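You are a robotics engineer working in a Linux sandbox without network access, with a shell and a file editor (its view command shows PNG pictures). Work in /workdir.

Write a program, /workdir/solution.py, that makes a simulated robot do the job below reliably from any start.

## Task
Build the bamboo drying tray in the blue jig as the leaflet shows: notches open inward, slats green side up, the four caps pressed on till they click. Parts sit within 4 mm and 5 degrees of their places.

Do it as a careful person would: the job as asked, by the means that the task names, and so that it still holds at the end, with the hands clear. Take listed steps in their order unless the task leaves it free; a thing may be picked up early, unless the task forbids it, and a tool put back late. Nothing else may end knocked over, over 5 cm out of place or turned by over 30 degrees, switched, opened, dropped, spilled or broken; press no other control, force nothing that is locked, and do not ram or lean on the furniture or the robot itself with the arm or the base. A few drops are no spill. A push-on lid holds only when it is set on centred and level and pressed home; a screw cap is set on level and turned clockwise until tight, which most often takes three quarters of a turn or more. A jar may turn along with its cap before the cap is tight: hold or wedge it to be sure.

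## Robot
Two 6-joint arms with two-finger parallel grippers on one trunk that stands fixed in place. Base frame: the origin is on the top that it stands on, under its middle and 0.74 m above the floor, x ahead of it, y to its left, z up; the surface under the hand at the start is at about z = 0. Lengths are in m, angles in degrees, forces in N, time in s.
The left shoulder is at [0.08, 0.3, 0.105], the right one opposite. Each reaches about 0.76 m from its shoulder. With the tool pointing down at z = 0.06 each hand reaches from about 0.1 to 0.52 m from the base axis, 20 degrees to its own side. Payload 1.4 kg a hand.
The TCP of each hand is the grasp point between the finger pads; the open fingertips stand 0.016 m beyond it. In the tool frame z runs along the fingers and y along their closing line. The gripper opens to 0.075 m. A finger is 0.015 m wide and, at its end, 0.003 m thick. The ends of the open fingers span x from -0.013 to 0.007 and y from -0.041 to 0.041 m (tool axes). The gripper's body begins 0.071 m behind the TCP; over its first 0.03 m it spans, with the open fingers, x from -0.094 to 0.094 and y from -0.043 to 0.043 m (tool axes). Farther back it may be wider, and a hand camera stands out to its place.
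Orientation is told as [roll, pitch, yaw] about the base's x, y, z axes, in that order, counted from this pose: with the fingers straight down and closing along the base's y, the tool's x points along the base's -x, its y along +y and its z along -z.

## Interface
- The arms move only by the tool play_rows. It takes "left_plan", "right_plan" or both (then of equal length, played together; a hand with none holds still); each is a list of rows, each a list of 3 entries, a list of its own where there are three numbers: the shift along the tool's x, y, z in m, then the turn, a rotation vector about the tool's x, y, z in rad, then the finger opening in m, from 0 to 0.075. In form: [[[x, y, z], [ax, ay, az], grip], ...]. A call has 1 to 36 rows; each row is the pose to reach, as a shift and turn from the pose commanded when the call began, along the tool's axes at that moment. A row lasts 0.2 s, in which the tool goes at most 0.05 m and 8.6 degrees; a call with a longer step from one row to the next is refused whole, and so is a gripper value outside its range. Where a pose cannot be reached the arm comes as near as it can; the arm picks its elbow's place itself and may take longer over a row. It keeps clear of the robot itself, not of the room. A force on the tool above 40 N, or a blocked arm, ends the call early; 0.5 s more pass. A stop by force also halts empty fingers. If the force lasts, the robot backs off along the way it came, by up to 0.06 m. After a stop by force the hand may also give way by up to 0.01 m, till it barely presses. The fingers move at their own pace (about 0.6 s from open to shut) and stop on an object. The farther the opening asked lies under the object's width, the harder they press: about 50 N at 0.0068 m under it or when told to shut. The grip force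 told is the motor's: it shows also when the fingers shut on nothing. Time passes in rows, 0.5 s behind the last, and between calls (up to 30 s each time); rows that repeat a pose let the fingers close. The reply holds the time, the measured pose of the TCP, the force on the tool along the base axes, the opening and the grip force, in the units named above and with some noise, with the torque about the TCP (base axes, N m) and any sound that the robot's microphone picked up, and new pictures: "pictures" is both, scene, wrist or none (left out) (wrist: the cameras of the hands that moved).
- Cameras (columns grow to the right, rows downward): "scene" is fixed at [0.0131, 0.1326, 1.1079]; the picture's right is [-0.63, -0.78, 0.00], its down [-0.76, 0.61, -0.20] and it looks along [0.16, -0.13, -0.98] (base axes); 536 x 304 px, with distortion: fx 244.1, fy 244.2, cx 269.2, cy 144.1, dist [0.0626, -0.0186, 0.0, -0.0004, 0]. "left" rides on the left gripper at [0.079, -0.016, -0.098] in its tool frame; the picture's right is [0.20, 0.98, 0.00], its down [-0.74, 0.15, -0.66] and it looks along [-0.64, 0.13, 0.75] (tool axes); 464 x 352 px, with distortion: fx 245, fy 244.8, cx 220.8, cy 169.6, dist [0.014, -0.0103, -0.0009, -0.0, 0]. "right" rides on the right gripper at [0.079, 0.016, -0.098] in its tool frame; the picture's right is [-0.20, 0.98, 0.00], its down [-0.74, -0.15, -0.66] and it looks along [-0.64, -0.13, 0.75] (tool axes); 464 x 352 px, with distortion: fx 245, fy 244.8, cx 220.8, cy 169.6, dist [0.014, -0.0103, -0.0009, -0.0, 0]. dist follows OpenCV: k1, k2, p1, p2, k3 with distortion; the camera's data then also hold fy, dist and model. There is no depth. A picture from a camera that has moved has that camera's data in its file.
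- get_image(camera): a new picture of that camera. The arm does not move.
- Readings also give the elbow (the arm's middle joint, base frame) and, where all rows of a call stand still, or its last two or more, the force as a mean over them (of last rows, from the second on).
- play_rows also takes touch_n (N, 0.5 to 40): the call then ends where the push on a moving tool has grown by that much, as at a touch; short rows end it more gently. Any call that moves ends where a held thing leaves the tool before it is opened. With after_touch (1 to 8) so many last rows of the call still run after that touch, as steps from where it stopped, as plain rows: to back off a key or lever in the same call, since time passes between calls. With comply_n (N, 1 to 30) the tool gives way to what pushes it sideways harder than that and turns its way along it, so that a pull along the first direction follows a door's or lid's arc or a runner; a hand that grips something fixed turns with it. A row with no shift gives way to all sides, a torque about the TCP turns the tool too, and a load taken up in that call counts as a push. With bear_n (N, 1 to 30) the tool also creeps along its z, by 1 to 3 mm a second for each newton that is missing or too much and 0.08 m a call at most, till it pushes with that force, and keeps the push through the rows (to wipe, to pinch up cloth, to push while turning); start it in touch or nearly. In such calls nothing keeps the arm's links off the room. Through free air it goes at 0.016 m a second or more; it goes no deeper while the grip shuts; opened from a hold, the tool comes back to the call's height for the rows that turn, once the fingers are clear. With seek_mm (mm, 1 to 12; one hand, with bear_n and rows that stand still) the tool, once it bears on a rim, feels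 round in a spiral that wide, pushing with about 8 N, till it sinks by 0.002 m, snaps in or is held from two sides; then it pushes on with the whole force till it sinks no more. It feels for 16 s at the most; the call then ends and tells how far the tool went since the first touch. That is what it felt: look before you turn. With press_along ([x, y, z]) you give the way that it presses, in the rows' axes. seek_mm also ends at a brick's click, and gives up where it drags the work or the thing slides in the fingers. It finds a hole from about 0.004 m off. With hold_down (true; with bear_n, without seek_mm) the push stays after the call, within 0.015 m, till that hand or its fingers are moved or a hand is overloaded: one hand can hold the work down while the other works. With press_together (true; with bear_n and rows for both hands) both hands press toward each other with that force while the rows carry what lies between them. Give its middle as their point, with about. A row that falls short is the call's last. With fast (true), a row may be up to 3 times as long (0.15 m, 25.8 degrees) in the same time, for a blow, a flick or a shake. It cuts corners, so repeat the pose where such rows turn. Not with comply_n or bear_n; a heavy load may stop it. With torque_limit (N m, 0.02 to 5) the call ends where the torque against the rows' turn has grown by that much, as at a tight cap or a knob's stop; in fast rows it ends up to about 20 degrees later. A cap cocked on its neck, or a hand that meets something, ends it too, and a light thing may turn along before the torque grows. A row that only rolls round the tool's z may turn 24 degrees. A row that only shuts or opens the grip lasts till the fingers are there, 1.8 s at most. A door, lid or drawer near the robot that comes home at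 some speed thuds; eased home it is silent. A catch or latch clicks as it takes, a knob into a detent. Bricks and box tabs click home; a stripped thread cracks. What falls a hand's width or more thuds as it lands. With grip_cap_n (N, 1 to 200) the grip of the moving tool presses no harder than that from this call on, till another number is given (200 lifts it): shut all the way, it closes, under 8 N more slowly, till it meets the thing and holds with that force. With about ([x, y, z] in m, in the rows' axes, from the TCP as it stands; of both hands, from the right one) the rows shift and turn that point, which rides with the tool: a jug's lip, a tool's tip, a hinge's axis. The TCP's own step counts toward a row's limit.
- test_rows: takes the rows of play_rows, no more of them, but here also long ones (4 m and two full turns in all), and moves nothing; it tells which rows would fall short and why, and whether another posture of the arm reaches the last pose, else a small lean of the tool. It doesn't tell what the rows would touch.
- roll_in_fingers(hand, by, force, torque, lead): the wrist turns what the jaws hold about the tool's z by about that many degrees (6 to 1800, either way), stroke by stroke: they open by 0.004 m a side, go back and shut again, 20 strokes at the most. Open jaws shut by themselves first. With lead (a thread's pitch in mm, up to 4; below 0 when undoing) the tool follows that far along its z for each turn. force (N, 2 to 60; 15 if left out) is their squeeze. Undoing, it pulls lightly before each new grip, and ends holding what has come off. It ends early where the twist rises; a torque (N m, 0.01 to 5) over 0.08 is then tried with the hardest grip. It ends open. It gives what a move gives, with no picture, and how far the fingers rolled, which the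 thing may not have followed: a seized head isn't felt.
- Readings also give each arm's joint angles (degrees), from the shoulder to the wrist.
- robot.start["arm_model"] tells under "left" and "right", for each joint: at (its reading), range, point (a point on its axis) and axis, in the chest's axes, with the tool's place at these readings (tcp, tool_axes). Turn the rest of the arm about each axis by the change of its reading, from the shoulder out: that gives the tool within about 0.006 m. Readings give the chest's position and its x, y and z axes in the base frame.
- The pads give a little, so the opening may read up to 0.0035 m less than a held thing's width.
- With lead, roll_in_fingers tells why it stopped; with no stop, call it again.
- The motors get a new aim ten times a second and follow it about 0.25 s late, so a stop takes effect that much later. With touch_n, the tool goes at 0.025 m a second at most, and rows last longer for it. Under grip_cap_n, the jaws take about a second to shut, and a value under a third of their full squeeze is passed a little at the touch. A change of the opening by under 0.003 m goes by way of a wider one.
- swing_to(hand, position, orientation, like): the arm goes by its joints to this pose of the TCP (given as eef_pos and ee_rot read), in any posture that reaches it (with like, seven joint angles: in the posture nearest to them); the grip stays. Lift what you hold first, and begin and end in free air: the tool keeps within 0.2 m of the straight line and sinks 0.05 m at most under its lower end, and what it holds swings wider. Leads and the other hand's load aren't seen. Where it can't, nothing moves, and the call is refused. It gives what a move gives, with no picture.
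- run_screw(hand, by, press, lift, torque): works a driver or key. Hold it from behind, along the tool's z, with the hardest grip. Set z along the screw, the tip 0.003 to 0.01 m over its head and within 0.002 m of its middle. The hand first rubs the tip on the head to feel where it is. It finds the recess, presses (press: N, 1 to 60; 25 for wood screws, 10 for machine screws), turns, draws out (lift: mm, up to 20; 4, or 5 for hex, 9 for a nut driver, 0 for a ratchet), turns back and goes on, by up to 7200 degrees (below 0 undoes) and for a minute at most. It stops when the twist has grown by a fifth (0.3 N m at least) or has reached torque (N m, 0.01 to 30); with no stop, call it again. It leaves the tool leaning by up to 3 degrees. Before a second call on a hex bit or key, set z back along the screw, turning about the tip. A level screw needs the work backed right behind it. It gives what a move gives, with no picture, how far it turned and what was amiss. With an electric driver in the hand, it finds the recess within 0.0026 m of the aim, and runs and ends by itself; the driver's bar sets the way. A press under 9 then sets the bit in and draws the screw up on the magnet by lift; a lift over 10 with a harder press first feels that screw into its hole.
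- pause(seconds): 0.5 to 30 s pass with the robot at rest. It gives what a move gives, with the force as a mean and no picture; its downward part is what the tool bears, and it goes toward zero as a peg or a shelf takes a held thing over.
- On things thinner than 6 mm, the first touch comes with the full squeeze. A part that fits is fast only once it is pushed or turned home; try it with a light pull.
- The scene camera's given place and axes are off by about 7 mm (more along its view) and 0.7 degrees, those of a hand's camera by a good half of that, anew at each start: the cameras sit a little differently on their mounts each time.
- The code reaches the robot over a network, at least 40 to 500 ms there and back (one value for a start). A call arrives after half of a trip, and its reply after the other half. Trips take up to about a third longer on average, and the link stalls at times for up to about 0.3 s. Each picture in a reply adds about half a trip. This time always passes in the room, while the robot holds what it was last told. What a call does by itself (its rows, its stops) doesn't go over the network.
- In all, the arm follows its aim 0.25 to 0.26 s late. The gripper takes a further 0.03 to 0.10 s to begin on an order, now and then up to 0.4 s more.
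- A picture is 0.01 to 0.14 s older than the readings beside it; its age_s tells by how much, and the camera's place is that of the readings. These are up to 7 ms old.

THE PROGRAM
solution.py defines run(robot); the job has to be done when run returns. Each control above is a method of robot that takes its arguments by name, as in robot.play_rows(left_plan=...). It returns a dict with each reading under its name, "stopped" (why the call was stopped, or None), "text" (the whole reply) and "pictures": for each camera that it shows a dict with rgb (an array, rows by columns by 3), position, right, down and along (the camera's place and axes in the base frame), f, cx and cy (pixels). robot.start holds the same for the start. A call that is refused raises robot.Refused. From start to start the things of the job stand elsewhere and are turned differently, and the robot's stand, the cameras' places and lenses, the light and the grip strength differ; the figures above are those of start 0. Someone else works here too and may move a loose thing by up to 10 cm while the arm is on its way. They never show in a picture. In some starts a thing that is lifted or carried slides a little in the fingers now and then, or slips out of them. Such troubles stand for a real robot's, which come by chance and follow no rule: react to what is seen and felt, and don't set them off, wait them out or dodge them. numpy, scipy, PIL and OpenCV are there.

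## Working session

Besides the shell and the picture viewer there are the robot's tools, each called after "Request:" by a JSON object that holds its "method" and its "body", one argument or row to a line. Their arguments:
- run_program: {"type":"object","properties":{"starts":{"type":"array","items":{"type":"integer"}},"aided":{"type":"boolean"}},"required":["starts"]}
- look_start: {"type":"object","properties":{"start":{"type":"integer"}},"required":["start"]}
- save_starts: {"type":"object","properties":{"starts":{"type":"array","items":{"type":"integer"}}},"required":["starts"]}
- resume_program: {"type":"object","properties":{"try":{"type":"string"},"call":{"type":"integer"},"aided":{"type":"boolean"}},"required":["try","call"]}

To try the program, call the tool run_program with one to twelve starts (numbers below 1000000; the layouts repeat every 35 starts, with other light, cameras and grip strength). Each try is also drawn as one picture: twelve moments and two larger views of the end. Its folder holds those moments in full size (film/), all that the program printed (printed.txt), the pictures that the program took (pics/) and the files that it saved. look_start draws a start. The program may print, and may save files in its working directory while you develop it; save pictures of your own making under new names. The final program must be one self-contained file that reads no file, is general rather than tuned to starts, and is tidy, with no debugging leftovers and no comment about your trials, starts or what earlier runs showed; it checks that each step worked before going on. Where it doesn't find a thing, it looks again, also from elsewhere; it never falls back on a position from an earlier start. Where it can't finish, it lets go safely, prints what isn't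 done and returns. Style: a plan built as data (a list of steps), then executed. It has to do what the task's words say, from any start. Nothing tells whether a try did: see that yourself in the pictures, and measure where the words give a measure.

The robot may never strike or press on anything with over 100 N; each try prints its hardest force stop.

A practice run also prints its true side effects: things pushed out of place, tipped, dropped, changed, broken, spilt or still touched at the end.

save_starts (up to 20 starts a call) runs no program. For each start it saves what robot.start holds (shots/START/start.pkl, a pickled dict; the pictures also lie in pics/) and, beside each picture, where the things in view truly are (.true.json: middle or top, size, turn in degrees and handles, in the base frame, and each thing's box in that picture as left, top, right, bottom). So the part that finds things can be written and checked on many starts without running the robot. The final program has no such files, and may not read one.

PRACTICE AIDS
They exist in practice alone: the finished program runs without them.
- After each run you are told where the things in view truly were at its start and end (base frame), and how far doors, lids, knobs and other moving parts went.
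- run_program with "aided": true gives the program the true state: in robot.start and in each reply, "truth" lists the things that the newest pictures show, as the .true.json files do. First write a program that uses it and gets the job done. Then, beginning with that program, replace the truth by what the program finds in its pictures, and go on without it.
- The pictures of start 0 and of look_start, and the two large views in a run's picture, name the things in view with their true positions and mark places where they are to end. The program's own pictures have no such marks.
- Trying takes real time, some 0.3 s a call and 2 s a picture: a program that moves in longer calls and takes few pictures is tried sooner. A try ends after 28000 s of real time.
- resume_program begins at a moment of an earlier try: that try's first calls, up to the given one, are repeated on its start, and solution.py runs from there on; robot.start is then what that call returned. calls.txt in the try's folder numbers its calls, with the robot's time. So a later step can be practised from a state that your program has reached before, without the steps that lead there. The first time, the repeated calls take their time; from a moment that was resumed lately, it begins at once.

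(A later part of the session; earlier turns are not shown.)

```bash
cd /workdir && cat src/a_geometry.py src/b_shapes.py src/c_picture.py
```

```text
"""Builds the bamboo drying tray in the blue jig.

Everything is reckoned in the jig's frame: origin on the table under its middle, x along the battens,
y along the rails.  One Kalman filter holds the poses of the parts and the errors of both arms and their
cameras; each picture corrects it by fitting the edges of the known shapes.  The job is a list of steps
(make_plan), each of which is carried out, looked at, and done again if it did not work.
"""
from contextlib import contextmanager, suppress
from dataclasses import dataclass
from functools import cache, cached_property
from itertools import dropwhile, islice, product

import cv2
import numpy as np
from scipy.linalg import block_diag
from scipy.spatial import ConvexHull, cKDTree
from scipy.spatial.transform import Rotation

MM, DEG = 0.001, np.pi / 180
UP = np.array([0.0, 0.0, 1.0])
TOOL_DOWN = np.diag([-1.0, 1.0, -1.0])


# ---------------------------------------------------------------- poses

def turn(vector):
    return cv2.Rodrigues(np.asarray(vector, float))[0]


def pose(position=(0, 0, 0), axes=np.eye(3)):
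    T = np.eye(4)
    T[:3, :3], T[:3, 3] = axes, position
    return T


def flat(x, y, yaw, z=0.0):
    return pose((x, y, z), turn((0, 0, yaw)))


HALF_TURN = flat(0, 0, np.pi)


def inverse(T):
    return pose(-T[:3, :3].T @ T[:3, 3], T[:3, :3].T)


def apply(T, points):
    return np.asarray(points) @ np.swapaxes(T[..., :3, :3], -1, -2) + T[..., None, :3, 3]


def nudged(T, step):
    """The pose shifted by step[:3] and turned about its own origin by step[3:]."""
    return pose(T[:3, 3] + step[:3], turn(step[3:]) @ T[:3, :3])


def step_to(A, B):
    return np.r_[B[:3, 3] - A[:3, 3], Rotation.from_matrix(B[:3, :3] @ A[:3, :3].T).as_rotvec()]


def raised(T, height):
    return pose((0, 0, height)) @ T


def about(point, vector):
    """A turn about this point."""
    return pose(point, turn(vector)) @ pose(-np.asarray(point))


def yaw_of(T):
    return np.arctan2(T[1, 0], T[0, 0])


def levelled(T, z):
    return flat(T[0, 3], T[1, 3], yaw_of(T), z)


def twists(origin, axes=np.eye(3)):
    """Columns: the twists, about the world's origin, of shifts along and turns about these axes."""
    return np.block([[axes, np.cross(origin, axes.T).T], [np.zeros((3, 3)), axes]])


def spread(*deviations):
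    return np.diag(np.hstack(deviations) ** 2)


# ---------------------------------------------------------------- the arm's kinematics (base frame)

SHOULDER = {"left": np.array([0.06, 0.3, 0.105]), "right": np.array([0.06, -0.3, 0.105])}
OFFSET, UPPER_ARM, FOREARM, WRIST, BEND = 0.02, 0.2641, 0.2522, 0.0739, 13.75 * DEG
TCP_FROM_WRIST = np.array([0.0439, 0.0, 0.1663])
TRUNK = np.array([[0, 0, 0], [0, 0, 0.08], [-0.15, 0, 0.7]])
LIMITS = np.array([[-148, 148], [-88, 118], [2, 175], [-88, 88], [-88, 88], [-118, 118]]) * DEG


def forward(side, q):
    """The tool's pose at these joint angles, with a point on and the direction of each joint's axis."""
    out, across = np.array([np.cos(q[0]), np.sin(q[0]), 0]), np.array([-np.sin(q[0]), np.cos(q[0]), 0])
    upper, fore, link, x0 = (out * np.sin(a) + UP * np.cos(a) for a in
                             (q[1], q[1] + q[2] - BEND, q[1:4].sum(), q[1:4].sum() + np.pi / 2))
    points = np.cumsum([SHOULDER[side], OFFSET * out, UPPER_ARM * upper, FOREARM * fore, WRIST * link, 0 * UP], 0)
    z = link * np.cos(q[4]) + across * np.sin(q[4])
    y0 = across * np.cos(q[4]) - link * np.sin(q[4])
    axes = np.array([x0 * np.cos(q[5]) + y0 * np.sin(q[5]), y0 * np.cos(q[5]) - x0 * np.sin(q[5]), z]).T
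    return pose(points[5] + axes @ TCP_FROM_WRIST, axes), points, np.array([UP, across, across, across, -x0, z])


def joints_for(side, T):
    """Joint angles for tool poses, and how far the elbow stays bent (below zero: out of reach)."""
    x, z = T[..., :3, 0], T[..., :3, 2]
    wrist = T[..., :3, 3] - T[..., :3, :3] @ TCP_FROM_WRIST - SHOULDER[side]
    swing = np.arctan2(wrist[..., 1], wrist[..., 0])
    c, s = np.cos(swing), np.sin(swing)
    pitch = np.arctan2(c * z[..., 0] + s * z[..., 1], z[..., 2]) % (2 * np.pi)
    r = np.hypot(wrist[..., 0], wrist[..., 1]) - OFFSET - WRIST * np.sin(pitch)
    h = wrist[..., 2] - WRIST * np.cos(pitch)
    k = (r * r + h * h - UPPER_ARM ** 2 - FOREARM ** 2) / (2 * UPPER_ARM * FOREARM)
    elbow = np.arccos(np.clip(k, -1, 1))
    lift = np.arctan2(r, h) - np.arctan2(FOREARM * np.sin(elbow), UPPER_ARM + FOREARM * np.cos(elbow))
    x0 = np.stack([c * np.cos(pitch), s * np.cos(pitch), -np.sin(pitch)], -1)
    lean = np.arcsin(np.clip(c * z[..., 1] - s * z[..., 0], -1, 1))
    roll = np.arctan2((np.cross(x0, x) * z).sum(-1), (x0 * x).sum(-1))
    q = np.stack([swing, lift, elbow + BEND, pitch - lift - elbow - BEND, lean, roll], -1)
    return q, np.where(k < 1, elbow, 1 - k)


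def body_gap(side, q, T):
    """The room to spare between arm and trunk, hand and upper arm, and hand and the other arm when parked."""
    foot, out = SHOULDER[side], np.stack([np.cos(q[..., 0]), np.sin(q[..., 0]), 0 * q[..., 0]], -1)
    reach = OFFSET + UPPER_ARM * np.sin(q[..., 1]) + FOREARM * np.sin(q[..., 1] + q[..., 2] - BEND)
    reach = reach + WRIST * np.maximum(np.sin(q[..., 1:4].sum(-1)), 0)
    nearest = foot + np.minimum(np.maximum(-out @ foot, 0), reach)[..., None] * out
    gaps = [np.linalg.norm(nearest[..., :2], axis=-1) - 0.11]
    upper = out * np.sin(q[..., 1:2]) + UP * np.cos(q[..., 1:2])
    camera, palm = np.moveaxis(apply(T, [[0.079, 0, -0.098], [-0.02, 0, -0.09]]), -2, 0)
    for point, least in ((camera, 0.082), (palm, 0.105)):
        point = np.maximum(point - foot - OFFSET * out, [-9, -9, 0])
        along = np.maximum((point * upper).sum(-1, keepdims=True), 0)
        gaps.append(np.linalg.norm(point - along * upper, axis=-1) - least)
    gaps.append(np.hypot(np.maximum(palm[..., 0] - 0.27, 0), palm[..., 1] + foot[1]) - 0.18)
    return np.minimum.reduce(gaps)


# ---------------------------------------------------------------- shapes

TABLE, BLUE, BROWN, WOOD, GREEN, PITH, HOLE, HAND = range(8)
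# Colours as (log brightness, red against green, yellow against blue).
PAINT = np.array([[0, 0, 0], [0.2, -0.41, -0.58], [-0.08, 0.14, 0.17], [0.47, -0.02, 0.18], [0.39, -0.21, 0.36],
                  [0.5, -0.01, 0.12], [-0.9, 0.08, 0.25], [-0.55, -0.16, -0.25]]) + [4.55, 0.22, 0.34]
COLOUR_SPREAD, GLARE = np.array([0.3, 0.045, 0.08]), np.array([0.2, -0.08, -0.14])
PIN_X, PIN_Y, PITCH = 0.072, 0.132, 0.027
JIG_TOP, BATTEN_TOP, NOTCH_FLOOR, PIN_TOP = 0.012, 0.014, 0.010, 0.055
SIZE = {"jig": (0.204, 0.31, 0.012), "batten": (0.18, 0.024, 0.014), "rail": (0.29, 0.022, 0.018),
        "strip": (0.29, 0.022, 0.009), "slat": (0.156, 0.013, 0.010), "cap": (0.018, 0.018, 0.019)}
COUNT = {"jig": 1, "batten": 2, "rail": 2, "slat": 9, "strip": 2, "cap": 4}
# The ways a part can lie, upright first: its roll and pitch, the paint on top, and in how many turns it looks alike.
LIES = {"jig": [(0, 0, BLUE, 2)],
        "batten": [(0, 0, BROWN, 2), (90, 0, BROWN, 1)],
        "rail": [(0, 0, WOOD, 1), (90, 0, WOOD, 1), (-90, 0, WOOD, 1), (180, 0, WOOD, 1)],
        "slat": [(0, 0, GREEN, 2), (90, 0, WOOD, 1), (180, 0, WOOD, 2)],
        "strip": [(0, 0, BROWN, 2), (90, 0, BROWN, 2)],
        "cap": [(0, 0, WOOD, 18), (0, 90, WOOD, 1), (180, 0, WOOD, 18)]}


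class Solid:
    """The convex hull of some points, in one colour."""

    def __init__(self, points, paint):
        points = np.asarray(points, float)
        hull = ConvexHull(points)
        _, first, face = np.unique(hull.equations.round(6), axis=0, return_index=True, return_inverse=True)
        face = face.ravel()
        self.paint, self.corners, self.planes = paint, points[hull.vertices], hull.equations[first]
        self.bounds = np.vstack([self.planes, np.c_[np.eye(3), -points.max(0)], np.c_[-np.eye(3), points.min(0)]])
        self.edges = [(*points[np.delete(hull.simplices[i], k)], *self.planes[[face[i], face[j]], :3])
                      for (i, k), j in np.ndenumerate(hull.neighbors) if j > i and face[i] != face[j]]


class Shape:
    """Solids, with samples along their edges: point, step to the next, and the normals of both faces."""

    def __init__(self, solids):
        self.solids, rows = solids, []
        for a, b, n1, n2 in (edge for solid in solids for edge in solid.edges):
            length = np.linalg.norm(b - a)
            count = int(max(length / (1.5 * MM), length > 0.4 * MM))
            rows += [np.r_[a + (b - a) * (i + 0.5) / count, (b - a) / count, n1, n2] for i in range(count)]
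        self.samples = np.array(rows)
        low, high = solids[0].corners.min(0) + [MM, MM, 0], solids[0].corners.max(0) - [MM, MM, 0]
        self.inside = np.random.default_rng(0).uniform([*low[:2], high[2]], high, (400, 3))


def box(x, y, z, paint, chamfer=0.0):
    x, y = sorted(x), sorted(y)
    levels = (z[0], 0), (z[1] - chamfer, 0), (z[1], chamfer)
    return Solid([(u, v, h) for h, cut in levels for u in (x[0] + cut, x[1] - cut) for v in y], paint)


def bar(half_length, half_width, bottom, top, paint):
    return box((-half_length, half_length), (-half_width, half_width), (bottom, top), paint)


def tapered(levels, paint):
    """Levels: half length, half width and height."""
    return Solid([(u * x, v * y, z) for x, y, z in levels for u in (-1, 1) for v in (-1, 1)], paint)


def lathe(x, profile, paint):
    angles = np.arange(20) * np.pi / 10
    return Solid([(x + r * np.cos(a), r * np.sin(a), z) for r, z in profile for a in angles], paint)


def part_solids():
    """Each part about the middle of its underside, lying along x; a rail's notches open toward +y."""
    def holes(top):
        return [lathe(x, [(0.0039, -2e-5), (0.0039, top + 2e-5)], HOLE) for x in (-PIN_Y, PIN_Y)]

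    teeth = [box((max((k - 5) * PITCH + 0.0071, -0.123), min((k - 4) * PITCH - 0.0071, 0.123)), (-0.007, 0.011),
                 (0.0102, 0.0183), WOOD, chamfer=0.0018) for k in range(10)]
    wall = box((-0.123, 0.123), (-0.011, -0.007), (0.0102, 0.0183), WOOD)
    pins = [lathe(x, [(0.003, BATTEN_TOP), (0.003, 0.052), (0.0022, PIN_TOP)], WOOD) for x in (-PIN_X, PIN_X)]
    pockets = []
    for s, y in product((-1, 1), (-PIN_Y, PIN_Y)):
        pockets.append(box((s * 0.0921, s * 0.0997), (y - 0.0204, y + 0.0204), (JIG_TOP, 0.0182), BLUE))
        pockets += [box((s * 0.0605, s * 0.0921), (y + t * 0.0128, y + t * 0.0204), (JIG_TOP, 0.0182), BLUE)
                    for t in (-1, 1)]
    return {"jig": [bar(0.1017, 0.1548, 0, JIG_TOP, BLUE)] + pockets,
            "batten": [bar(0.0897, 0.0118, 0, BATTEN_TOP, BROWN)] + pins,
            "rail": [bar(0.1449, 0.011, 0, 0.0102, WOOD), wall] + teeth + holes(0.0102),
            "strip": [bar(0.1448, 0.0109, 0, 0.0092, BROWN)] + holes(0.0092),
            "slat": [tapered([(0.0781, 0.0062, 0), (0.0781, 0.0065, 0.0088)], PITH),
                     tapered([(0.0781, 0.0065, 0.0088), (0.0765, 0.003, 0.0099)], GREEN)],
            "cap": [lathe(0, [(0.0089, 0), (0.0089, 0.015), (0.0083, 0.017), (0.007, 0.0187)], WOOD),
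                    lathe(0, [(0.0033, -2e-5), (0.0033, MM)], HOLE)]}


def block(size):
    """The corners of a block that stands on the origin."""
    return np.array(list(product((-0.5, 0.5), (-0.5, 0.5), (0, 1)))) * size


class Form:
    """A kind of part lying on one of its faces, about the middle of that face and along x."""

    def __init__(self, kind, solids, roll, pitch, paint, likes):
        axes = turn(np.array([roll, pitch, 0]) * DEG)
        corners = block(SIZE[kind]) @ axes.T
        self.kind, self.paint, self.tipped, self.round = kind, paint, bool(roll or pitch), likes > 2
        self.size = self.length, self.width, self.height = np.ptp(corners, axis=0)
        self.upright = pose(self.size * [-0.5, -0.5, 0] - corners.min(0), axes)
        self.shape = Shape([Solid(apply(self.upright, solid.corners), solid.paint) for solid in solids])
        self.likes = np.array([flat(0, 0, 2 * np.pi * k / likes) for k in range(likes)])
        self.ends = np.array([[-0.5, 0, 0], [0.5, 0, 0]]) * self.length * (not self.round)

    def corners(self, extra=0.0):
        return block(self.size + [2 * extra, 2 * extra, 0])

    def underside(self, more_length=0.0, more_width=0.0):
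        halves = self.length / 2 + more_length, self.width / 2 + more_width
        return np.array(list(product(*(np.linspace(-a, a, int(a / 0.006) + 2) for a in halves), [0])))

    def lying(self, size):
        """The doubt about such a part that lies flat, its ends uncertain by about this much."""
        yaw = size / min(self.length, 0.12) * (not self.round)
        return spread(size, size, 0.05 * MM, 0.02 * DEG, 0.02 * DEG, yaw)

    def doubt_at(self, T, size):
        """The doubt about a part that was found here: off the table it may lie askew."""
        along = T[:3, 0]
        askew = block_diag(spread(0, 0, size / 2), (size / 0.05) ** 2 * np.outer(along, along)
                           + spread(size, size, 0) / max(self.length, 0.05) ** 2)
        return self.lying(size) + askew * (T[2, 3] > MM)


# A finger's sections in the tool frame: z, its span in x, its inner and outer face from the jaw.
FINGER = np.array([[14.9, -5.7, 6.5, -0.3, 2.4], [-12, -29.4, 7, 0.6, 6.9],
                   [-53.2, -66.9, 5.1, 3.4, 25.8], [-63, -80, 5.1, 3.4, 24.5]]) * MM


def finger_shape(sign, has_plate):
    solids = [Solid([(x, sign * y, s[0]) for s in FINGER[k:k + 2] for x in s[1:3] for y in s[3:]], HAND)
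              for k in range(3)]
    if has_plate:
        return Shape(solids + [box((-0.02, 0.005), (-sign * 0.0342, sign * 0.0255), (-0.085, -0.0623), HAND)])
    return Shape(solids + [box((-0.09, 0), (sign * 0.002, sign * 0.0255), (-0.085, -0.0625), HAND)])


FORMS = {kind: [Form(kind, solids, *way) for way in LIES[kind]] for kind, solids in part_solids().items()}
UPRIGHT = {kind: forms[0] for kind, forms in FORMS.items()}
FINGERS = {"left": (finger_shape(1, True), finger_shape(-1, False)),
           "right": (finger_shape(1, False), finger_shape(-1, True))}
PALM = Shape([box((-0.07, 0.002), (-0.042, 0.042), (-0.15, -0.069), HAND)])


# ---------------------------------------------------------------- pictures

def colours(rgb):
    return np.log(rgb + 6.0) @ np.array([[0.3, 0.5, 0.2], [1, -1, 0], [0.5, 0.5, -1]]).T


def shaded(paint, facing):
    """The colour of a face, given its normal's z."""
    return PAINT[paint] - (0.72 * (1 - np.abs(facing)) * (paint < HOLE))[..., None] * [1, 0, 0]


def unlike(seen, expected, glare=0.0):
    """How far colours are from the expected ones, against their usual spread, if so much glare may wash them out."""
    off, way = (seen - expected) / COLOUR_SPREAD, GLARE / COLOUR_SPREAD
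    return np.linalg.norm(off - np.clip(off @ way / (way @ way), 0, glare)[..., None] * way, axis=-1)


class Picture:
    """A picture with its lens and the place of its camera."""

    def __init__(self, data):
        self.image = cv2.GaussianBlur(np.asarray(data["rgb"], np.float32), (0, 0), 0.5)
        self.size = np.array(self.image.shape[1::-1])
        self.focal = np.array([data["f"], data.get("fy", data["f"])])
        self.centre = np.array([data["cx"], data["cy"]])
        self.lens = np.array(data.get("dist", np.zeros(5)), float)
        u, _, v = np.linalg.svd(np.array([data["right"], data["down"], data["along"]], float).T)
        self.pose = pose(data["position"], u @ v)
        self.tint = np.zeros(3)

    def distort(self, x):
        k1, k2, p1, p2, k3 = self.lens
        a, b = x[..., :1], x[..., 1:]
        r2 = np.minimum(a * a + b * b, 2.5)
        skew = np.concatenate([2 * p1 * a * b + p2 * (r2 + 2 * a * a), p1 * (r2 + 2 * b * b) + 2 * p2 * a * b], -1)
        return x * (1 + r2 * (k1 + r2 * (k2 + r2 * k3))) + skew

    def local(self, points):
        return (points - self.pose[:3, 3]) @ self.pose[:3, :3]

    def pixels(self, local):
        return self.distort(local[..., :2] / np.maximum(local[..., 2:], 1e-3)) * self.focal + self.centre

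    def rays(self, pixels):
        x = seen = (pixels - self.centre) / self.focal
        for _ in range(5):
            x = x + seen - self.distort(x)
        return np.concatenate([x, np.ones_like(x[..., :1])], -1)

    def sample(self, pixels):
        return cv2.remap(self.image, pixels.astype(np.float32), None, cv2.INTER_LINEAR, borderMode=cv2.BORDER_REPLICATE)

    def cast(self, bodies, rays):
        """What each ray meets: the inverse of its depth, its paint, its normal's z and the body's number."""
        to_camera, axes = inverse(self.pose), self.pose[:3, :3]
        near = np.maximum(-(rays @ axes[2]) / self.pose[2, 3], 0)
        paint, facing, who = np.full(len(rays), TABLE), np.ones(len(rays)), np.full(len(rays), -1)
        x, y = rays[:, 0].copy(), rays[:, 1].copy()
        for number, (shape, T) in enumerate(bodies):
            M = to_camera @ T
            for solid in shape.solids:
                corners = apply(M, solid.corners)
                if corners[:, 2].max() < 0.01:
                    continue
                i = np.arange(len(rays))
                if corners[:, 2].min() > 0.01:
                    outline = corners[:, :2] / corners[:, 2:]
                    low, high = outline.min(0), outline.max(0)
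                    i = i[(x > low[0]) & (x < high[0]) & (y > low[1]) & (y < high[1])]
                normals = solid.planes[:, :3] @ M[:3, :3].T
                reach = normals @ M[:3, 3] - solid.planes[:, 3]
                front = reach < 0
                if not len(i) or not front.any():
                    continue
                crossing = rays[i] @ (normals / reach[:, None]).T
                entry = crossing[:, front].min(1)
                hit = (entry > crossing[:, ~front].max(1)) & (entry > near[i] - 1e-9)
                i = i[hit]
                near[i], paint[i], who[i] = entry[hit], solid.paint, number
                facing[i] = (normals[front] @ axes[2])[crossing[hit][:, front].argmin(1)]
        return near, paint, facing, who

    def balance(self, bodies):
        """Estimates the colour cast from what ought to be in view."""
        pixels = np.mgrid[6:self.size[0]:12, 6:self.size[1]:12].reshape(2, -1).T.astype(float)
        near, paint, _, _ = self.cast(bodies, self.rays(pixels))
        off = colours(self.sample(pixels[None])[0]) - PAINT[paint]
        usable = (paint != HAND) & (near > np.median(near[paint != HAND]) * 0.7)
        for width in (0.35, 0.2, 0.12):
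            close = usable & (np.abs(off - self.tint)[:, 1:].max(1) < width)
            if close.sum() > 15:
                self.tint = np.median(off[close], 0)

    def shows(self, bodies, number):
        """Where this body would change the picture's colour: the share that does have its colour."""
        shape, T = bodies[number]
        pixels = self.pixels(self.local(apply(T, shape.inside)))
        pixels = pixels[((pixels > 0) & (pixels < self.size - 1)).all(1)]
        if not len(pixels):
            return 0.0
        rays, seen = self.rays(pixels), colours(self.sample(pixels[None])[0]) - self.tint
        new, old = (shaded(*self.cast(some, rays)[1:3]) for some in (bodies, bodies[:number] + bodies[number + 1:]))
        off_new, off_old = unlike(seen, new, 1.0), unlike(seen, old)
        telling = (unlike(new, old) > 2) | (off_new > 4)
        return ((off_new < np.minimum(off_old, 4))[telling].sum() + 4) / (telling.sum() + 8)


class Edges:
    """Samples of the edges that some bodies ought to show, and the like edges that the picture has nearby."""

    def __init__(self, picture, bodies, wanted):
        self.picture = picture
        rows = np.vstack([self.outline(number, *bodies[number]) for number in wanted])
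        body, local, normal = rows[:, 0].astype(int), rows[:, 4:7], rows[:, 9:]
        rays, aside = local / local[:, 2:], np.c_[normal / picture.focal, np.zeros(len(rows))]
        probes = picture.cast(bodies, np.vstack([rays + s * aside for s in (-0.25, 0.25, -1.6, 1.6)]))
        near, paint, facing, who = (a.reshape(4, -1) for a in probes)
        depth = 1 / np.maximum(near, 1e-3)
        expected = shaded(paint, facing) - (depth > local[:, 2] * 1.02 + 3 * MM)[..., None] * [0.2, 0, 0]
        contrast, flank_a, flank_b = np.linalg.norm((expected[[1, 2, 3]] - expected[[0, 0, 1]]) * [1, 3, 3], axis=2)
        own = (who[:2] == body).any(0) & (np.abs(depth[:2].min(0) - local[:, 2]) < 0.4 * MM + 0.012 * local[:, 2])
        finger = np.array([shape.solids[0].paint == HAND for shape, _ in bodies])[body]
        keep = own & (contrast > 0.17) & (flank_a + flank_b < 0.35 * contrast) & (local[:, 2] < 0.5)
        keep &= np.where(finger, rows[:, 3] > -0.0628, (paint != HAND).all(0))
        self.body, self.point, self.pixel, self.normal = body[keep], rows[keep, 1:4], rows[keep, 7:9], normal[keep]
        self.paint, self.expected = paint[:2, keep], expected[:2, keep]
        self.place = self.quality = None

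    def outline(self, number, shape, T):
        picture, samples = self.picture, shape.samples
        M = inverse(picture.pose) @ T
        local, to_eye = apply(M, samples[:, :3]), inverse(M)[:3, 3] - samples[:, :3]
        front1, front2 = (samples[:, 6:9] * to_eye).sum(1) > 0, (samples[:, 9:] * to_eye).sum(1) > 0
        sharp = (samples[:, 6:9] * samples[:, 9:]).sum(1) < 0.8
        pixel = picture.pixels(local)
        i = np.flatnonzero(((front1 != front2) | (front1 & front2 & sharp)) & (local[:, 2] > 0.03)
                           & (pixel > 3).all(1) & (pixel < picture.size - 4).all(1))
        along = picture.pixels(local[i] + samples[i, 3:6] @ M[:3, :3].T) - pixel[i]
        length = np.linalg.norm(along, axis=1) + 1e-9
        spaced = np.diff(np.floor(np.cumsum(np.minimum(length / 2.5, 1))), prepend=0) > 0
        i, along = i[spaced], along[spaced] / length[spaced, None]
        return np.c_[np.full(len(i), number), samples[i, :3], local[i], pixel[i], -along[:, 1], along[:, 0]]

    def search(self, reach):
        """Finds the best few edges across each sample, judged by the colours on their two sides."""
        offsets = np.arange(-reach - 3, reach + 3.01, 0.5)
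        line = self.pixel[:, None] + offsets[:, None] * self.normal[:, None]
        along = (self.normal[:, ::-1] * [1, -1])[:, None]
        rgb = sum(self.picture.sample(line + a * along) for a in (-1, 0, 1)) / 3
        slope = rgb[:, 7:-5] - rgb[:, 5:-7]
        grey = slope.mean(2, keepdims=True)
        strength = np.sqrt(grey[..., 0] ** 2 + 3 * ((slope - grey) ** 2).sum(2))
        sides = colours((rgb[:, 1:-11] + rgb[:, 3:-9]) / 2), colours((rgb[:, 9:-3] + rgb[:, 11:-1]) / 2)
        dim = [1 + 1200 * np.exp(-2 * side[..., 0]) for side in sides]
        wanted, found = (self.expected[1] - self.expected[0])[:, None], sides[1] - sides[0]
        lack = np.abs(wanted[..., 0]) - found[..., 0] * np.sign(wanted[..., 0])
        cost = (lack / np.where(lack > 0, 0.5, 1.5)) ** 2 + ((found - wanted)[..., 1:] ** 2).sum(2) / (
            (0.05 + 0.3 * np.linalg.norm(wanted[..., 1:], axis=2)) * np.maximum(*dim)) ** 2
        cost += 6 * ((self.paint[0] == self.paint[1])[:, None] & (found[..., 0] * wanted[..., 0] < 0))
        finger = (self.paint == HAND).any(0)
        cost[finger] = (np.minimum(found[..., 0] * np.sign(wanted[..., 0]) - 0.3, 0)[finger] / 0.3) ** 2
        for side, expected, paint, slack in zip(sides, self.expected, self.paint, dim):
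            off = (((side - self.picture.tint - expected[:, None])[..., 1:] / [0.09, 0.16]) ** 2).sum(2) / slack ** 2
            cost += np.minimum(off, np.select([paint == TABLE, paint == HOLE], [3 * ~finger, 2], 9)[:, None])
        peak = np.pad((strength[:, 1:-1] > strength[:, :-2]) & (strength[:, 1:-1] >= strength[:, 2:]), ((0, 0), (1, 1)))
        relative = strength / (rgb[:, 6:-6].mean(2) + 15)
        quality = peak * np.exp(-cost / 4) * relative ** 2 / (relative ** 2 + 0.06 ** 2)
        i, j = np.arange(len(quality))[:, None], np.argsort(-quality, axis=1)[:, :5].clip(1, quality.shape[1] - 2)
        a, b, c = strength[i, j - 1], strength[i, j], strength[i, j + 1]
        self.place = offsets[6:-6][j] + np.clip(0.25 * (a - c) / np.minimum(a - 2 * b + c, -1e-6), -0.5, 0.5)
        self.quality = quality[i, j]

    def measure(self, bodies):
        """How far each sample has moved across its edge (pixels), and how that changes with its body's twist."""
        T = np.array([T for _, T in bodies])[self.body]
        world = apply(T, self.point[:, None])[:, 0]
        local, scale = self.picture.local(world), self.normal * self.picture.focal
        gain = np.c_[scale, -(scale * local[:, :2]).sum(1) / local[:, 2]] / local[:, 2:] @ self.picture.pose[:3, :3].T
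        return ((self.picture.pixels(local) - self.pixel) * self.normal).sum(1), np.c_[gain, np.cross(world, gain)]

    def match(self, moved, blur):
        """The way to the matching edge, and how likely it is that there is one."""
        gap = self.place - moved[:, None]
        weight = self.quality * np.exp(-0.5 * (gap / blur[:, None]) ** 2)
        total = weight.sum(1)
        return (weight * gap).sum(1) / (total + 1e-12), total / (total + 0.04)
```

```bash
cd /workdir && cat src/d_belief.py src/e_chart.py
```

```text
# ---------------------------------------------------------------- what is known: arms and parts in one filter

def tool_reading(reply, side):
    axes = Rotation.from_euler("xyz", reply[side + "_ee_rot"], degrees=True).as_matrix() @ TOOL_DOWN
    return pose(reply[side + "_eef_pos"], axes)


class Filter:
    def __init__(self):
        self.mean, self.cov = np.zeros(0), np.zeros((0, 0))

    def add(self, cov, mean=0.0):
        at = np.arange(len(cov)) + len(self.mean)
        self.mean, self.cov = np.r_[self.mean, np.zeros(len(cov)) + mean], block_diag(self.cov, cov)
        return at

    def loosen(self, at, cov):
        self.cov[np.ix_(at, at)] += cov

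    def reset(self, at, cov):
        self.mean[at] = self.cov[at] = self.cov[:, at] = 0
        self.loosen(at, cov)


class ArmModel:
    """Where an arm's tool and camera truly are, given its readings."""
    PLAY = 0.11 * DEG

    def __init__(self, state, start, side, base):
        self.state, self.side, self.anchor = state, side, base
        self.reply, self.opening = start, start[side + "_gripper_width"]
        self.q = joints_for(side, tool_reading(start, side))[0]
        self.mount = inverse(tool_reading(start, side)) @ Picture(start["pictures"][side]).pose
        # The joints' zero errors are largely made up for in the usual posture.
        T, points, axes = forward(side, np.array([0, 25, 77, 78, 0, 0]) * DEG)
        tied = np.eye(12)
        tied[:3, 6:] = -base[:3, :3] @ np.cross(axes, T[:3, 3] - points).T
        doubt = spread(np.array([15, 15, 4]) * MM, np.array([0.5, 0.7, 1.5, 0.6, 0.8, 0.8, 2.7, 2.7, 2.2]) * DEG)
        self.base, self.zeros = np.split(state.add(tied @ doubt @ tied.T), 2)
        self.sag = state.add(spread(np.array([0, 1, 1, 2, 2, 0]) * DEG), np.array([0, 1, 1, 3.5, 1.5, 0]) * DEG)
        self.play = state.add(spread([self.PLAY] * 6))
        self.seat = state.add(spread([4 * MM] * 3, [0.45 * DEG] * 3))

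    def read(self, reply):
        self.reply, self.opening = reply, reply[self.side + "_gripper_width"]
        q = joints_for(self.side, tool_reading(reply, self.side))[0]
        travel, self.q, state = np.abs(q - self.q), q, self.state
        kept = np.exp(-travel / (1.5 * DEG))
        state.mean[self.play] *= kept
        state.cov[self.play] *= kept[:, None]
        state.cov[:, self.play] *= kept
        state.loosen(self.play, np.diag(self.PLAY ** 2 * (1 - kept ** 2)))
        state.loosen(self.zeros, np.diag((0.03 * DEG) ** 2 * travel))

    def levers(self, q):
        T, points, axes = forward(self.side, q)
        return -np.cross(axes, apply(T, [[0.035, 0, -0.11]]) - points)[:, 2]

    def joint_errors(self, q, x):
        return x[self.zeros] + x[self.play] + x[self.sag] * self.levers(q)

    def base_pose(self):
        return nudged(self.anchor, self.state.mean[self.base])

    def tool(self, x=None):
        """The tool's pose, and its twist for a change of each entry of the state."""
        x = self.state.mean if x is None else x
        base = nudged(self.anchor, x[self.base])
        T, points, axes = forward(self.side, self.q + self.joint_errors(self.q, x))
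        axes = axes @ base[:3, :3].T
        screws, change = np.c_[np.cross(apply(base, points), axes), axes].T, np.zeros((6, len(x)))
        change[:, self.base], change[:, self.sag] = twists(base[:3, 3]), screws * self.levers(self.q)
        change[:, self.zeros] = change[:, self.play] = screws
        return base @ T, change

    def camera(self, x):
        tool, change = self.tool(x)
        T = tool @ nudged(self.mount, x[self.seat])
        change[:, self.seat] = twists(T[:3, 3], tool[:3, :3])
        return T, change

    def joints(self, T):
        """The joint readings that put the tool at these poses, and the least room left to any limit."""
        T = inverse(self.base_pose()) @ T
        q, bent = joints_for(self.side, T)
        q = q - (self.joint_errors(q, self.state.mean) if q.ndim == 1 else self.state.mean[self.zeros])
        room = np.minimum(np.minimum(q - LIMITS[:, 0], LIMITS[:, 1] - q).min(-1), 4 * body_gap(self.side, q, T))
        return q, np.minimum(room, np.minimum(bent, q[..., 2] - BEND) - 10 * DEG)

    def tool_at(self, q):
        return self.base_pose() @ forward(self.side, q + self.joint_errors(q, self.state.mean))[0]

    def bodies(self, tool):
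        jaws = [tool @ pose((0, s * self.opening / 2, 0)) for s in (1, -1)]
        return [*zip(FINGERS[self.side], jaws), (PALM, tool)]


class Part:
    """A part's pose: in the jig's frame, or in the tool's frame while a hand holds it."""

    def __init__(self, state, kind):
        self.state, self.kind, self.at = state, kind, state.add(np.zeros((6, 6)))
        self.form, self.anchor, self.holder, self.slot = UPRIGHT[kind], None, None, None
        self.firm, self.held_up, self.failed = True, 0, []

    def put(self, T, doubt, holder=None, form=None):
        self.anchor, self.holder, self.form = T, holder, form or self.form
        self.state.reset(self.at, doubt)

    def forget(self):
        self.slot = None
        self.put(None, np.zeros((6, 6)))

    def loosen(self, doubt):
        self.state.loosen(self.at, doubt)

    def own_pose(self, x=None):
        return nudged(self.anchor, (self.state.mean if x is None else x)[self.at])

    def placed(self, x):
        frame, change = self.holder.tool(x) if self.holder else (np.eye(4), np.zeros((6, len(x))))
        T = frame @ self.own_pose(x)
        change[:, self.at] = twists(T[:3, 3], frame[:3, :3])
        return T, change

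    @property
    def pose(self):
        return self.placed(self.state.mean)[0]

    def miss(self, T):
        """How far each end is from where it would be in this pose."""
        return apply(self.pose, self.form.ends) - apply(T, self.form.ends)


@dataclass(eq=False)
class Fit:
    mean: np.ndarray
    cov: np.ndarray
    scores: dict
    overall: float

    def score(self, part):
        """The share of this part's edges that the picture shows."""
        score, count = self.scores.get(part, (0, 0))
        return score * count / (count + 2) if part else self.overall


class Belief:
    def __init__(self, start, base):
        self.state = Filter()
        self.arms = {side: ArmModel(self.state, start, side, base) for side in SHOULDER}
        self.stock = [Part(self.state, kind) for kind, count in COUNT.items() for _ in range(count)]
        self.stock[0].anchor = np.eye(4)

    @property
    def parts(self):
        """The parts whose places are known."""
        return [part for part in self.stock if part.anchor is not None]

    def missing(self, kind):
        return [part for part in self.stock if part.anchor is None and part.kind == kind]

    @contextmanager
    def supposing(self):
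        """What is assumed and learnt inside is forgotten afterwards."""
        mean, cov = self.state.mean.copy(), self.state.cov.copy()
        kept = [(part.anchor, part.form) for part in self.stock]
        yield
        self.state.mean, self.state.cov = mean, cov
        for part, (anchor, form) in zip(self.stock, kept):
            part.anchor, part.form = anchor, form

    @contextmanager
    def recalling(self, arm, reply):
        """Inside, the arm stands as it did at this reply."""
        now = arm.reply
        arm.read(reply)
        yield
        arm.read(now)

    def view(self, arm, picture, x):
        """Puts the camera where the state says; gives the bodies, and how each moves against the camera."""
        picture.pose, camera_change = arm.camera(x)
        rows = [(part.form.shape, *part.placed(x)) for part in self.parts]
        for each in [arm] + [part.holder for part in self.parts if part.holder not in (None, arm)]:
            tool, change = each.tool(x)
            rows += [(*body, change) for body in each.bodies(tool)]
        return [row[:2] for row in rows], np.array([row[2] for row in rows]) - camera_change

    def fit(self, arm, picture, fingers=False):
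        """Fits the state to a hand's picture, from coarse to fine.  Nothing is changed yet."""
        mean, cov, count = self.state.mean, self.state.cov, len(self.parts)
        wanted = (count, count + 1) if fingers else range(count)
        x, shrink = mean.copy(), 1.0
        bodies, changes = self.view(arm, picture, x)
        picture.balance(bodies)
        for _ in range(5):
            edges = Edges(picture, bodies, wanted)
            if len(edges.body) < 15:
                return Fit(mean, cov, {}, 0.0)
            moved, gain = edges.measure(bodies)
            relative = changes @ cov @ changes.transpose(0, 2, 1)
            doubt = np.sqrt(np.abs(np.einsum("ni,nij,nj->n", gain, relative[edges.body], gain)))
            widest = shrink * np.percentile(doubt, 97)
            edges.search(int(np.clip(2.5 * widest + 2, 3, 60)))
            members = edges.body == np.arange(len(bodies))[:, None]
            for _ in range(5):
                blur = np.hypot(shrink * doubt, 0.7)
                gap, weight = edges.match(moved, blur)
                scores = members @ weight / np.maximum(members.sum(1), 1)
                trust = np.clip((scores - 0.15) / 0.25, 0, 1) * 0.3 / np.sqrt(1 + members.sum(1) / 200)
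                weighted = gain * (weight * trust[edges.body] / blur ** 2)[:, None]
                info = (members @ (weighted[:, :, None] * gain[:, None]).reshape(-1, 36)).reshape(-1, 6, 6)
                stacked = changes.reshape(-1, len(x))
                info = stacked.T @ (info @ changes).reshape(-1, len(x))
                pull = stacked.T @ (members @ (weighted * gap[:, None])).ravel()
                after = np.linalg.solve(np.eye(len(x)) + cov @ info, cov)
                x = mean + after @ (pull + info @ (x - mean))
                bodies, changes = self.view(arm, picture, x)
                moved, gain = edges.measure(bodies)
                shrink *= 0.72
            if widest < 2.5:
                break
        weight = edges.match(moved, np.full(len(moved), 0.7))[1]
        picture.bodies, picture.edges = bodies, edges
        scores = {part: (weight[seen].mean(), seen.sum()) for part, seen in zip(self.parts, members) if seen.any()}
        return Fit(x, (after + after.T) / 2, scores, weight.mean())

    def accept(self, fit):
        self.state.mean, self.state.cov = fit.mean.copy(), fit.cov.copy()
        for part in self.parts:
            part.anchor = part.own_pose()
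            self.state.mean[part.at] = 0


# ---------------------------------------------------------------- the table seen from above

CELL, CHART_HEIGHT = 2 * MM, 0.011
CORNER, CELLS = np.array([-0.46, -0.64]), (480, 720)
GRID = np.dstack([*(np.indices(CELLS) * CELL + CORNER[:, None, None]), np.full(CELLS, CHART_HEIGHT)])


def cells_of(points):
    index = np.rint((points[..., :2] - CORNER) / CELL).astype(int)
    return index[..., 0].clip(0, CELLS[0] - 1), index[..., 1].clip(0, CELLS[1] - 1)


def cover(image, points, value):
    """Fills the outline of these points, as seen from above."""
    corners = np.rint((points[:, :2] - CORNER)[:, ::-1] / CELL * 16).astype(np.int32)
    cv2.fillConvexPoly(image, cv2.convexHull(corners), value, shift=4)


def grown(image, by):
    return cv2.dilate(image, cv2.getStructuringElement(cv2.MORPH_ELLIPSE, (2 * round(by / CELL) + 1,) * 2))


def sharpness(picture, clear, cameras, points):
    """Pixels per millimetre with which a camera at these poses sees table points; zero where it does not."""
    local = (points - cameras[..., None, :3, 3]) @ cameras[..., :3, :3]
    pixels = picture.pixels(local)
    u, v = np.moveaxis(np.clip(pixels, 0, picture.size - 1).astype(int), -1, 0)
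    seen = (local[..., 2] > 0.02) & (pixels > 2).all(-1) & (pixels < picture.size - 3).all(-1) & clear[v, u]
    return seen * picture.focal[0] * MM * cameras[..., None, 2, 3] / (local ** 2).sum(-1), pixels


def past_fingers(picture, bodies):
    """The pixels of a hand's picture that show the room rather than the hand."""
    pixels = np.mgrid[0:picture.size[1]:4, 0:picture.size[0]:4][::-1].reshape(2, -1).T + 1.5
    hand = (picture.cast(bodies, picture.rays(pixels))[3] >= 0) | (pixels[:, 1] > picture.centre[1] + 95)
    hand = cv2.dilate(hand.reshape(-(-picture.size[1] // 4), -1).astype(np.uint8), np.ones((3, 3)))
    return cv2.resize(hand, picture.size, interpolation=cv2.INTER_NEAREST) == 0


def past_robot(picture, arms, own=None):
    """The pixels that the trunk and the arms do not hide; of the camera's own arm, the upper arm counts."""
    hidden = np.zeros(picture.size[::-1], np.uint8)
    for arm in arms:
        tool, points, _ = forward(arm.side, arm.q)
        chain = np.vstack([points[0] * [1, 1, 0], points[1:5], apply(tool, [[-0.03, 0, -0.06], [0.07, 0, -0.1]])])
        for chain, radius in ((chain[:3], 0.05), (chain[2:] if arm is not own else TRUNK, 0.07), (TRUNK, 0.055)):
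            spots = picture.local(apply(arm.base_pose(), np.linspace(chain[:-1], chain[1:], 20).reshape(-1, 3)))
            spots = spots[spots[:, 2] > 0.4 * np.linalg.norm(spots, axis=1)]
            for pixel, depth in zip(picture.pixels(spots), spots[:, 2]):
                cv2.circle(hidden, pixel.astype(int), int(radius * picture.focal[0] / depth), 1, -1)
    return hidden == 0


class Chart:
    """The colours at some height over the table, cell by cell, each from the picture that shows it best."""

    def __init__(self, level=0.0):
        self.colour, self.sharp, self.level = np.zeros((*CELLS, 3), np.float32), np.zeros(CELLS, np.float32), level

    def add(self, picture, clear):
        sharp, pixels = sharpness(picture, clear, picture.pose, GRID.reshape(-1, 3) + self.level * UP)
        sharp = sharp.reshape(CELLS)
        colour = colours(picture.sample(pixels.reshape(*CELLS, 2))) - PAINT[TABLE] - picture.tint
        near = (sharp > 0.15) & (np.abs(GRID[..., :2]) < [0.3, 0.45]).all(-1)
        for width in (0.25, 0.12):
            table = near & (np.abs(colour[..., 1:]).max(-1) < width)
            if table.sum() > 500:
                colour -= np.median(colour[table], 0)
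        table = ((sharp > 0) & (np.abs(colour[..., 1:]).max(-1) < 0.09)).astype(np.float32)
        light, share = (cv2.blur(a, (41, 41)) for a in (table * colour[..., 0], table))
        colour[..., 0] -= light / (share + 0.02)
        better = sharp > np.maximum(self.sharp, 0.1)
        self.colour[better], self.sharp[better] = colour[better], sharp[better]

    def likeness(self, paint):
        """From 0 to 1: how much more a cell looks like this paint than like the table or any other."""
        like = {p: (1 + unlike(self.colour, PAINT[p] - PAINT[TABLE], 0.6 * (p != TABLE)) ** 2 / 3) ** -3
                for p in (TABLE, BLUE, BROWN, WOOD, GREEN)}
        return (like[paint] / (sum(like.values()) + 0.002) * (self.sharp > 0)).astype(np.float32)

    def bare(self):
        """Where there is nothing but table, also close by."""
        plain = (self.sharp > 0) & (np.abs(self.colour + [0.1, 0, 0]) < [0.37, 0.09, 0.14]).all(-1)
        return grown(cv2.medianBlur((~plain).astype(np.uint8), 5), 4 * MM) == 0

    def foreign(self):
        """A guess at the height of the pale things that are no part of the job: steep from their rims inward."""
        light, red, yellow = np.moveaxis(self.colour, -1, 0)
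        pale = (self.sharp > 0) & (light > 0.35) & (yellow < -0.12) & (red > -0.28)
        pale &= (np.abs(GRID[..., :2]) > [0.2, 0.3]).any(-1) & (GRID[..., 0] > -0.2)
        pale = (cv2.blur(pale.astype(np.float32), (9, 9)) > 0.4).astype(np.uint8)
        for outline in cv2.findContours(grown(pale, 0.02), cv2.RETR_EXTERNAL, cv2.CHAIN_APPROX_SIMPLE)[0]:
            cv2.drawContours(pale, [outline], 0, 1, -1)
        depth = cv2.distanceTransform(pale, cv2.DIST_L2, 3) * CELL - 0.02
        return np.where(depth > 0, np.minimum(0.03 + 3 * depth, 0.3), 0).astype(np.float32)

    def find(self, form, known=(), centre=(0, 0), radius=1.0):
        """Places round this point that look like a part of this form, the likeliest first."""
        like, unseen = self.likeness(form.paint), (self.sharp == 0).astype(np.float32)
        for part in known:
            outline, under = apply(part.pose, part.form.corners(3 * MM)), part.pose[2, 3] < self.level or part.kind == "jig"
            if part.form.paint == form.paint or not under:
                cover(like, outline, 0.0)
                cover(unseen, outline, float(under))
        layers = like, like + 0.45 * unseen
        length, width = np.rint(form.size[:2] / CELL).astype(int)
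        best, yaws = np.zeros(CELLS, np.float32), np.zeros(CELLS)
        middle, side = ((centre - CORNER) / CELL)[::-1], int(min(2 * radius / CELL + length, 900))
        for yaw in range(0, 180, 180 if form.round else 30 if length < 20 else 3 if length < 100 else 2):
            M = cv2.getRotationMatrix2D(middle, -yaw, 1)
            M[:, 2] += side / 2 - middle
            score = fill_score(*(cv2.warpAffine(layer, M, (side, side)) for layer in layers), length, width)
            score = cv2.warpAffine(score, M, CELLS[::-1], flags=cv2.INTER_LINEAR | cv2.WARP_INVERSE_MAP)
            yaws[score > best] = yaw * DEG
            best = np.maximum(best, score)
        found = []
        while len(found) < 20 and best.max() > 0.25:
            cell = np.unravel_index(best.argmax(), CELLS)
            found.append(flat(*GRID[cell][:2], yaws[cell]))
            cover(best, apply(found[-1], form.corners() * [1.6, 2, 1]), 0.0)
        return found


def fill_score(like, hopeful, length, width):
    """How well a bar along the rows is filled in all its thirds, and not its surroundings."""
    def around(image, rows, columns, axis, distance):
        mean = cv2.blur(image, (max(columns, 1) | 1, max(rows, 1) | 1))
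        return np.roll(mean, distance, axis), mean, np.roll(mean, -distance, axis)

    thirds = around(hopeful, length // 3 - 1, width - 2, 0, length // 3)
    left, _, right = around(like, length, 3, 1, width // 2 + 4)
    front, _, back = around(like, 5, width - 2, 0, length // 2 + 5)
    inside = np.minimum(np.minimum.reduce(thirds) * 0.5 + sum(thirds) / 6, 2 * cv2.blur(like, (width | 1, length | 1)))
    return inside - 0.4 * (left + right) - 0.35 * (front + back)
```

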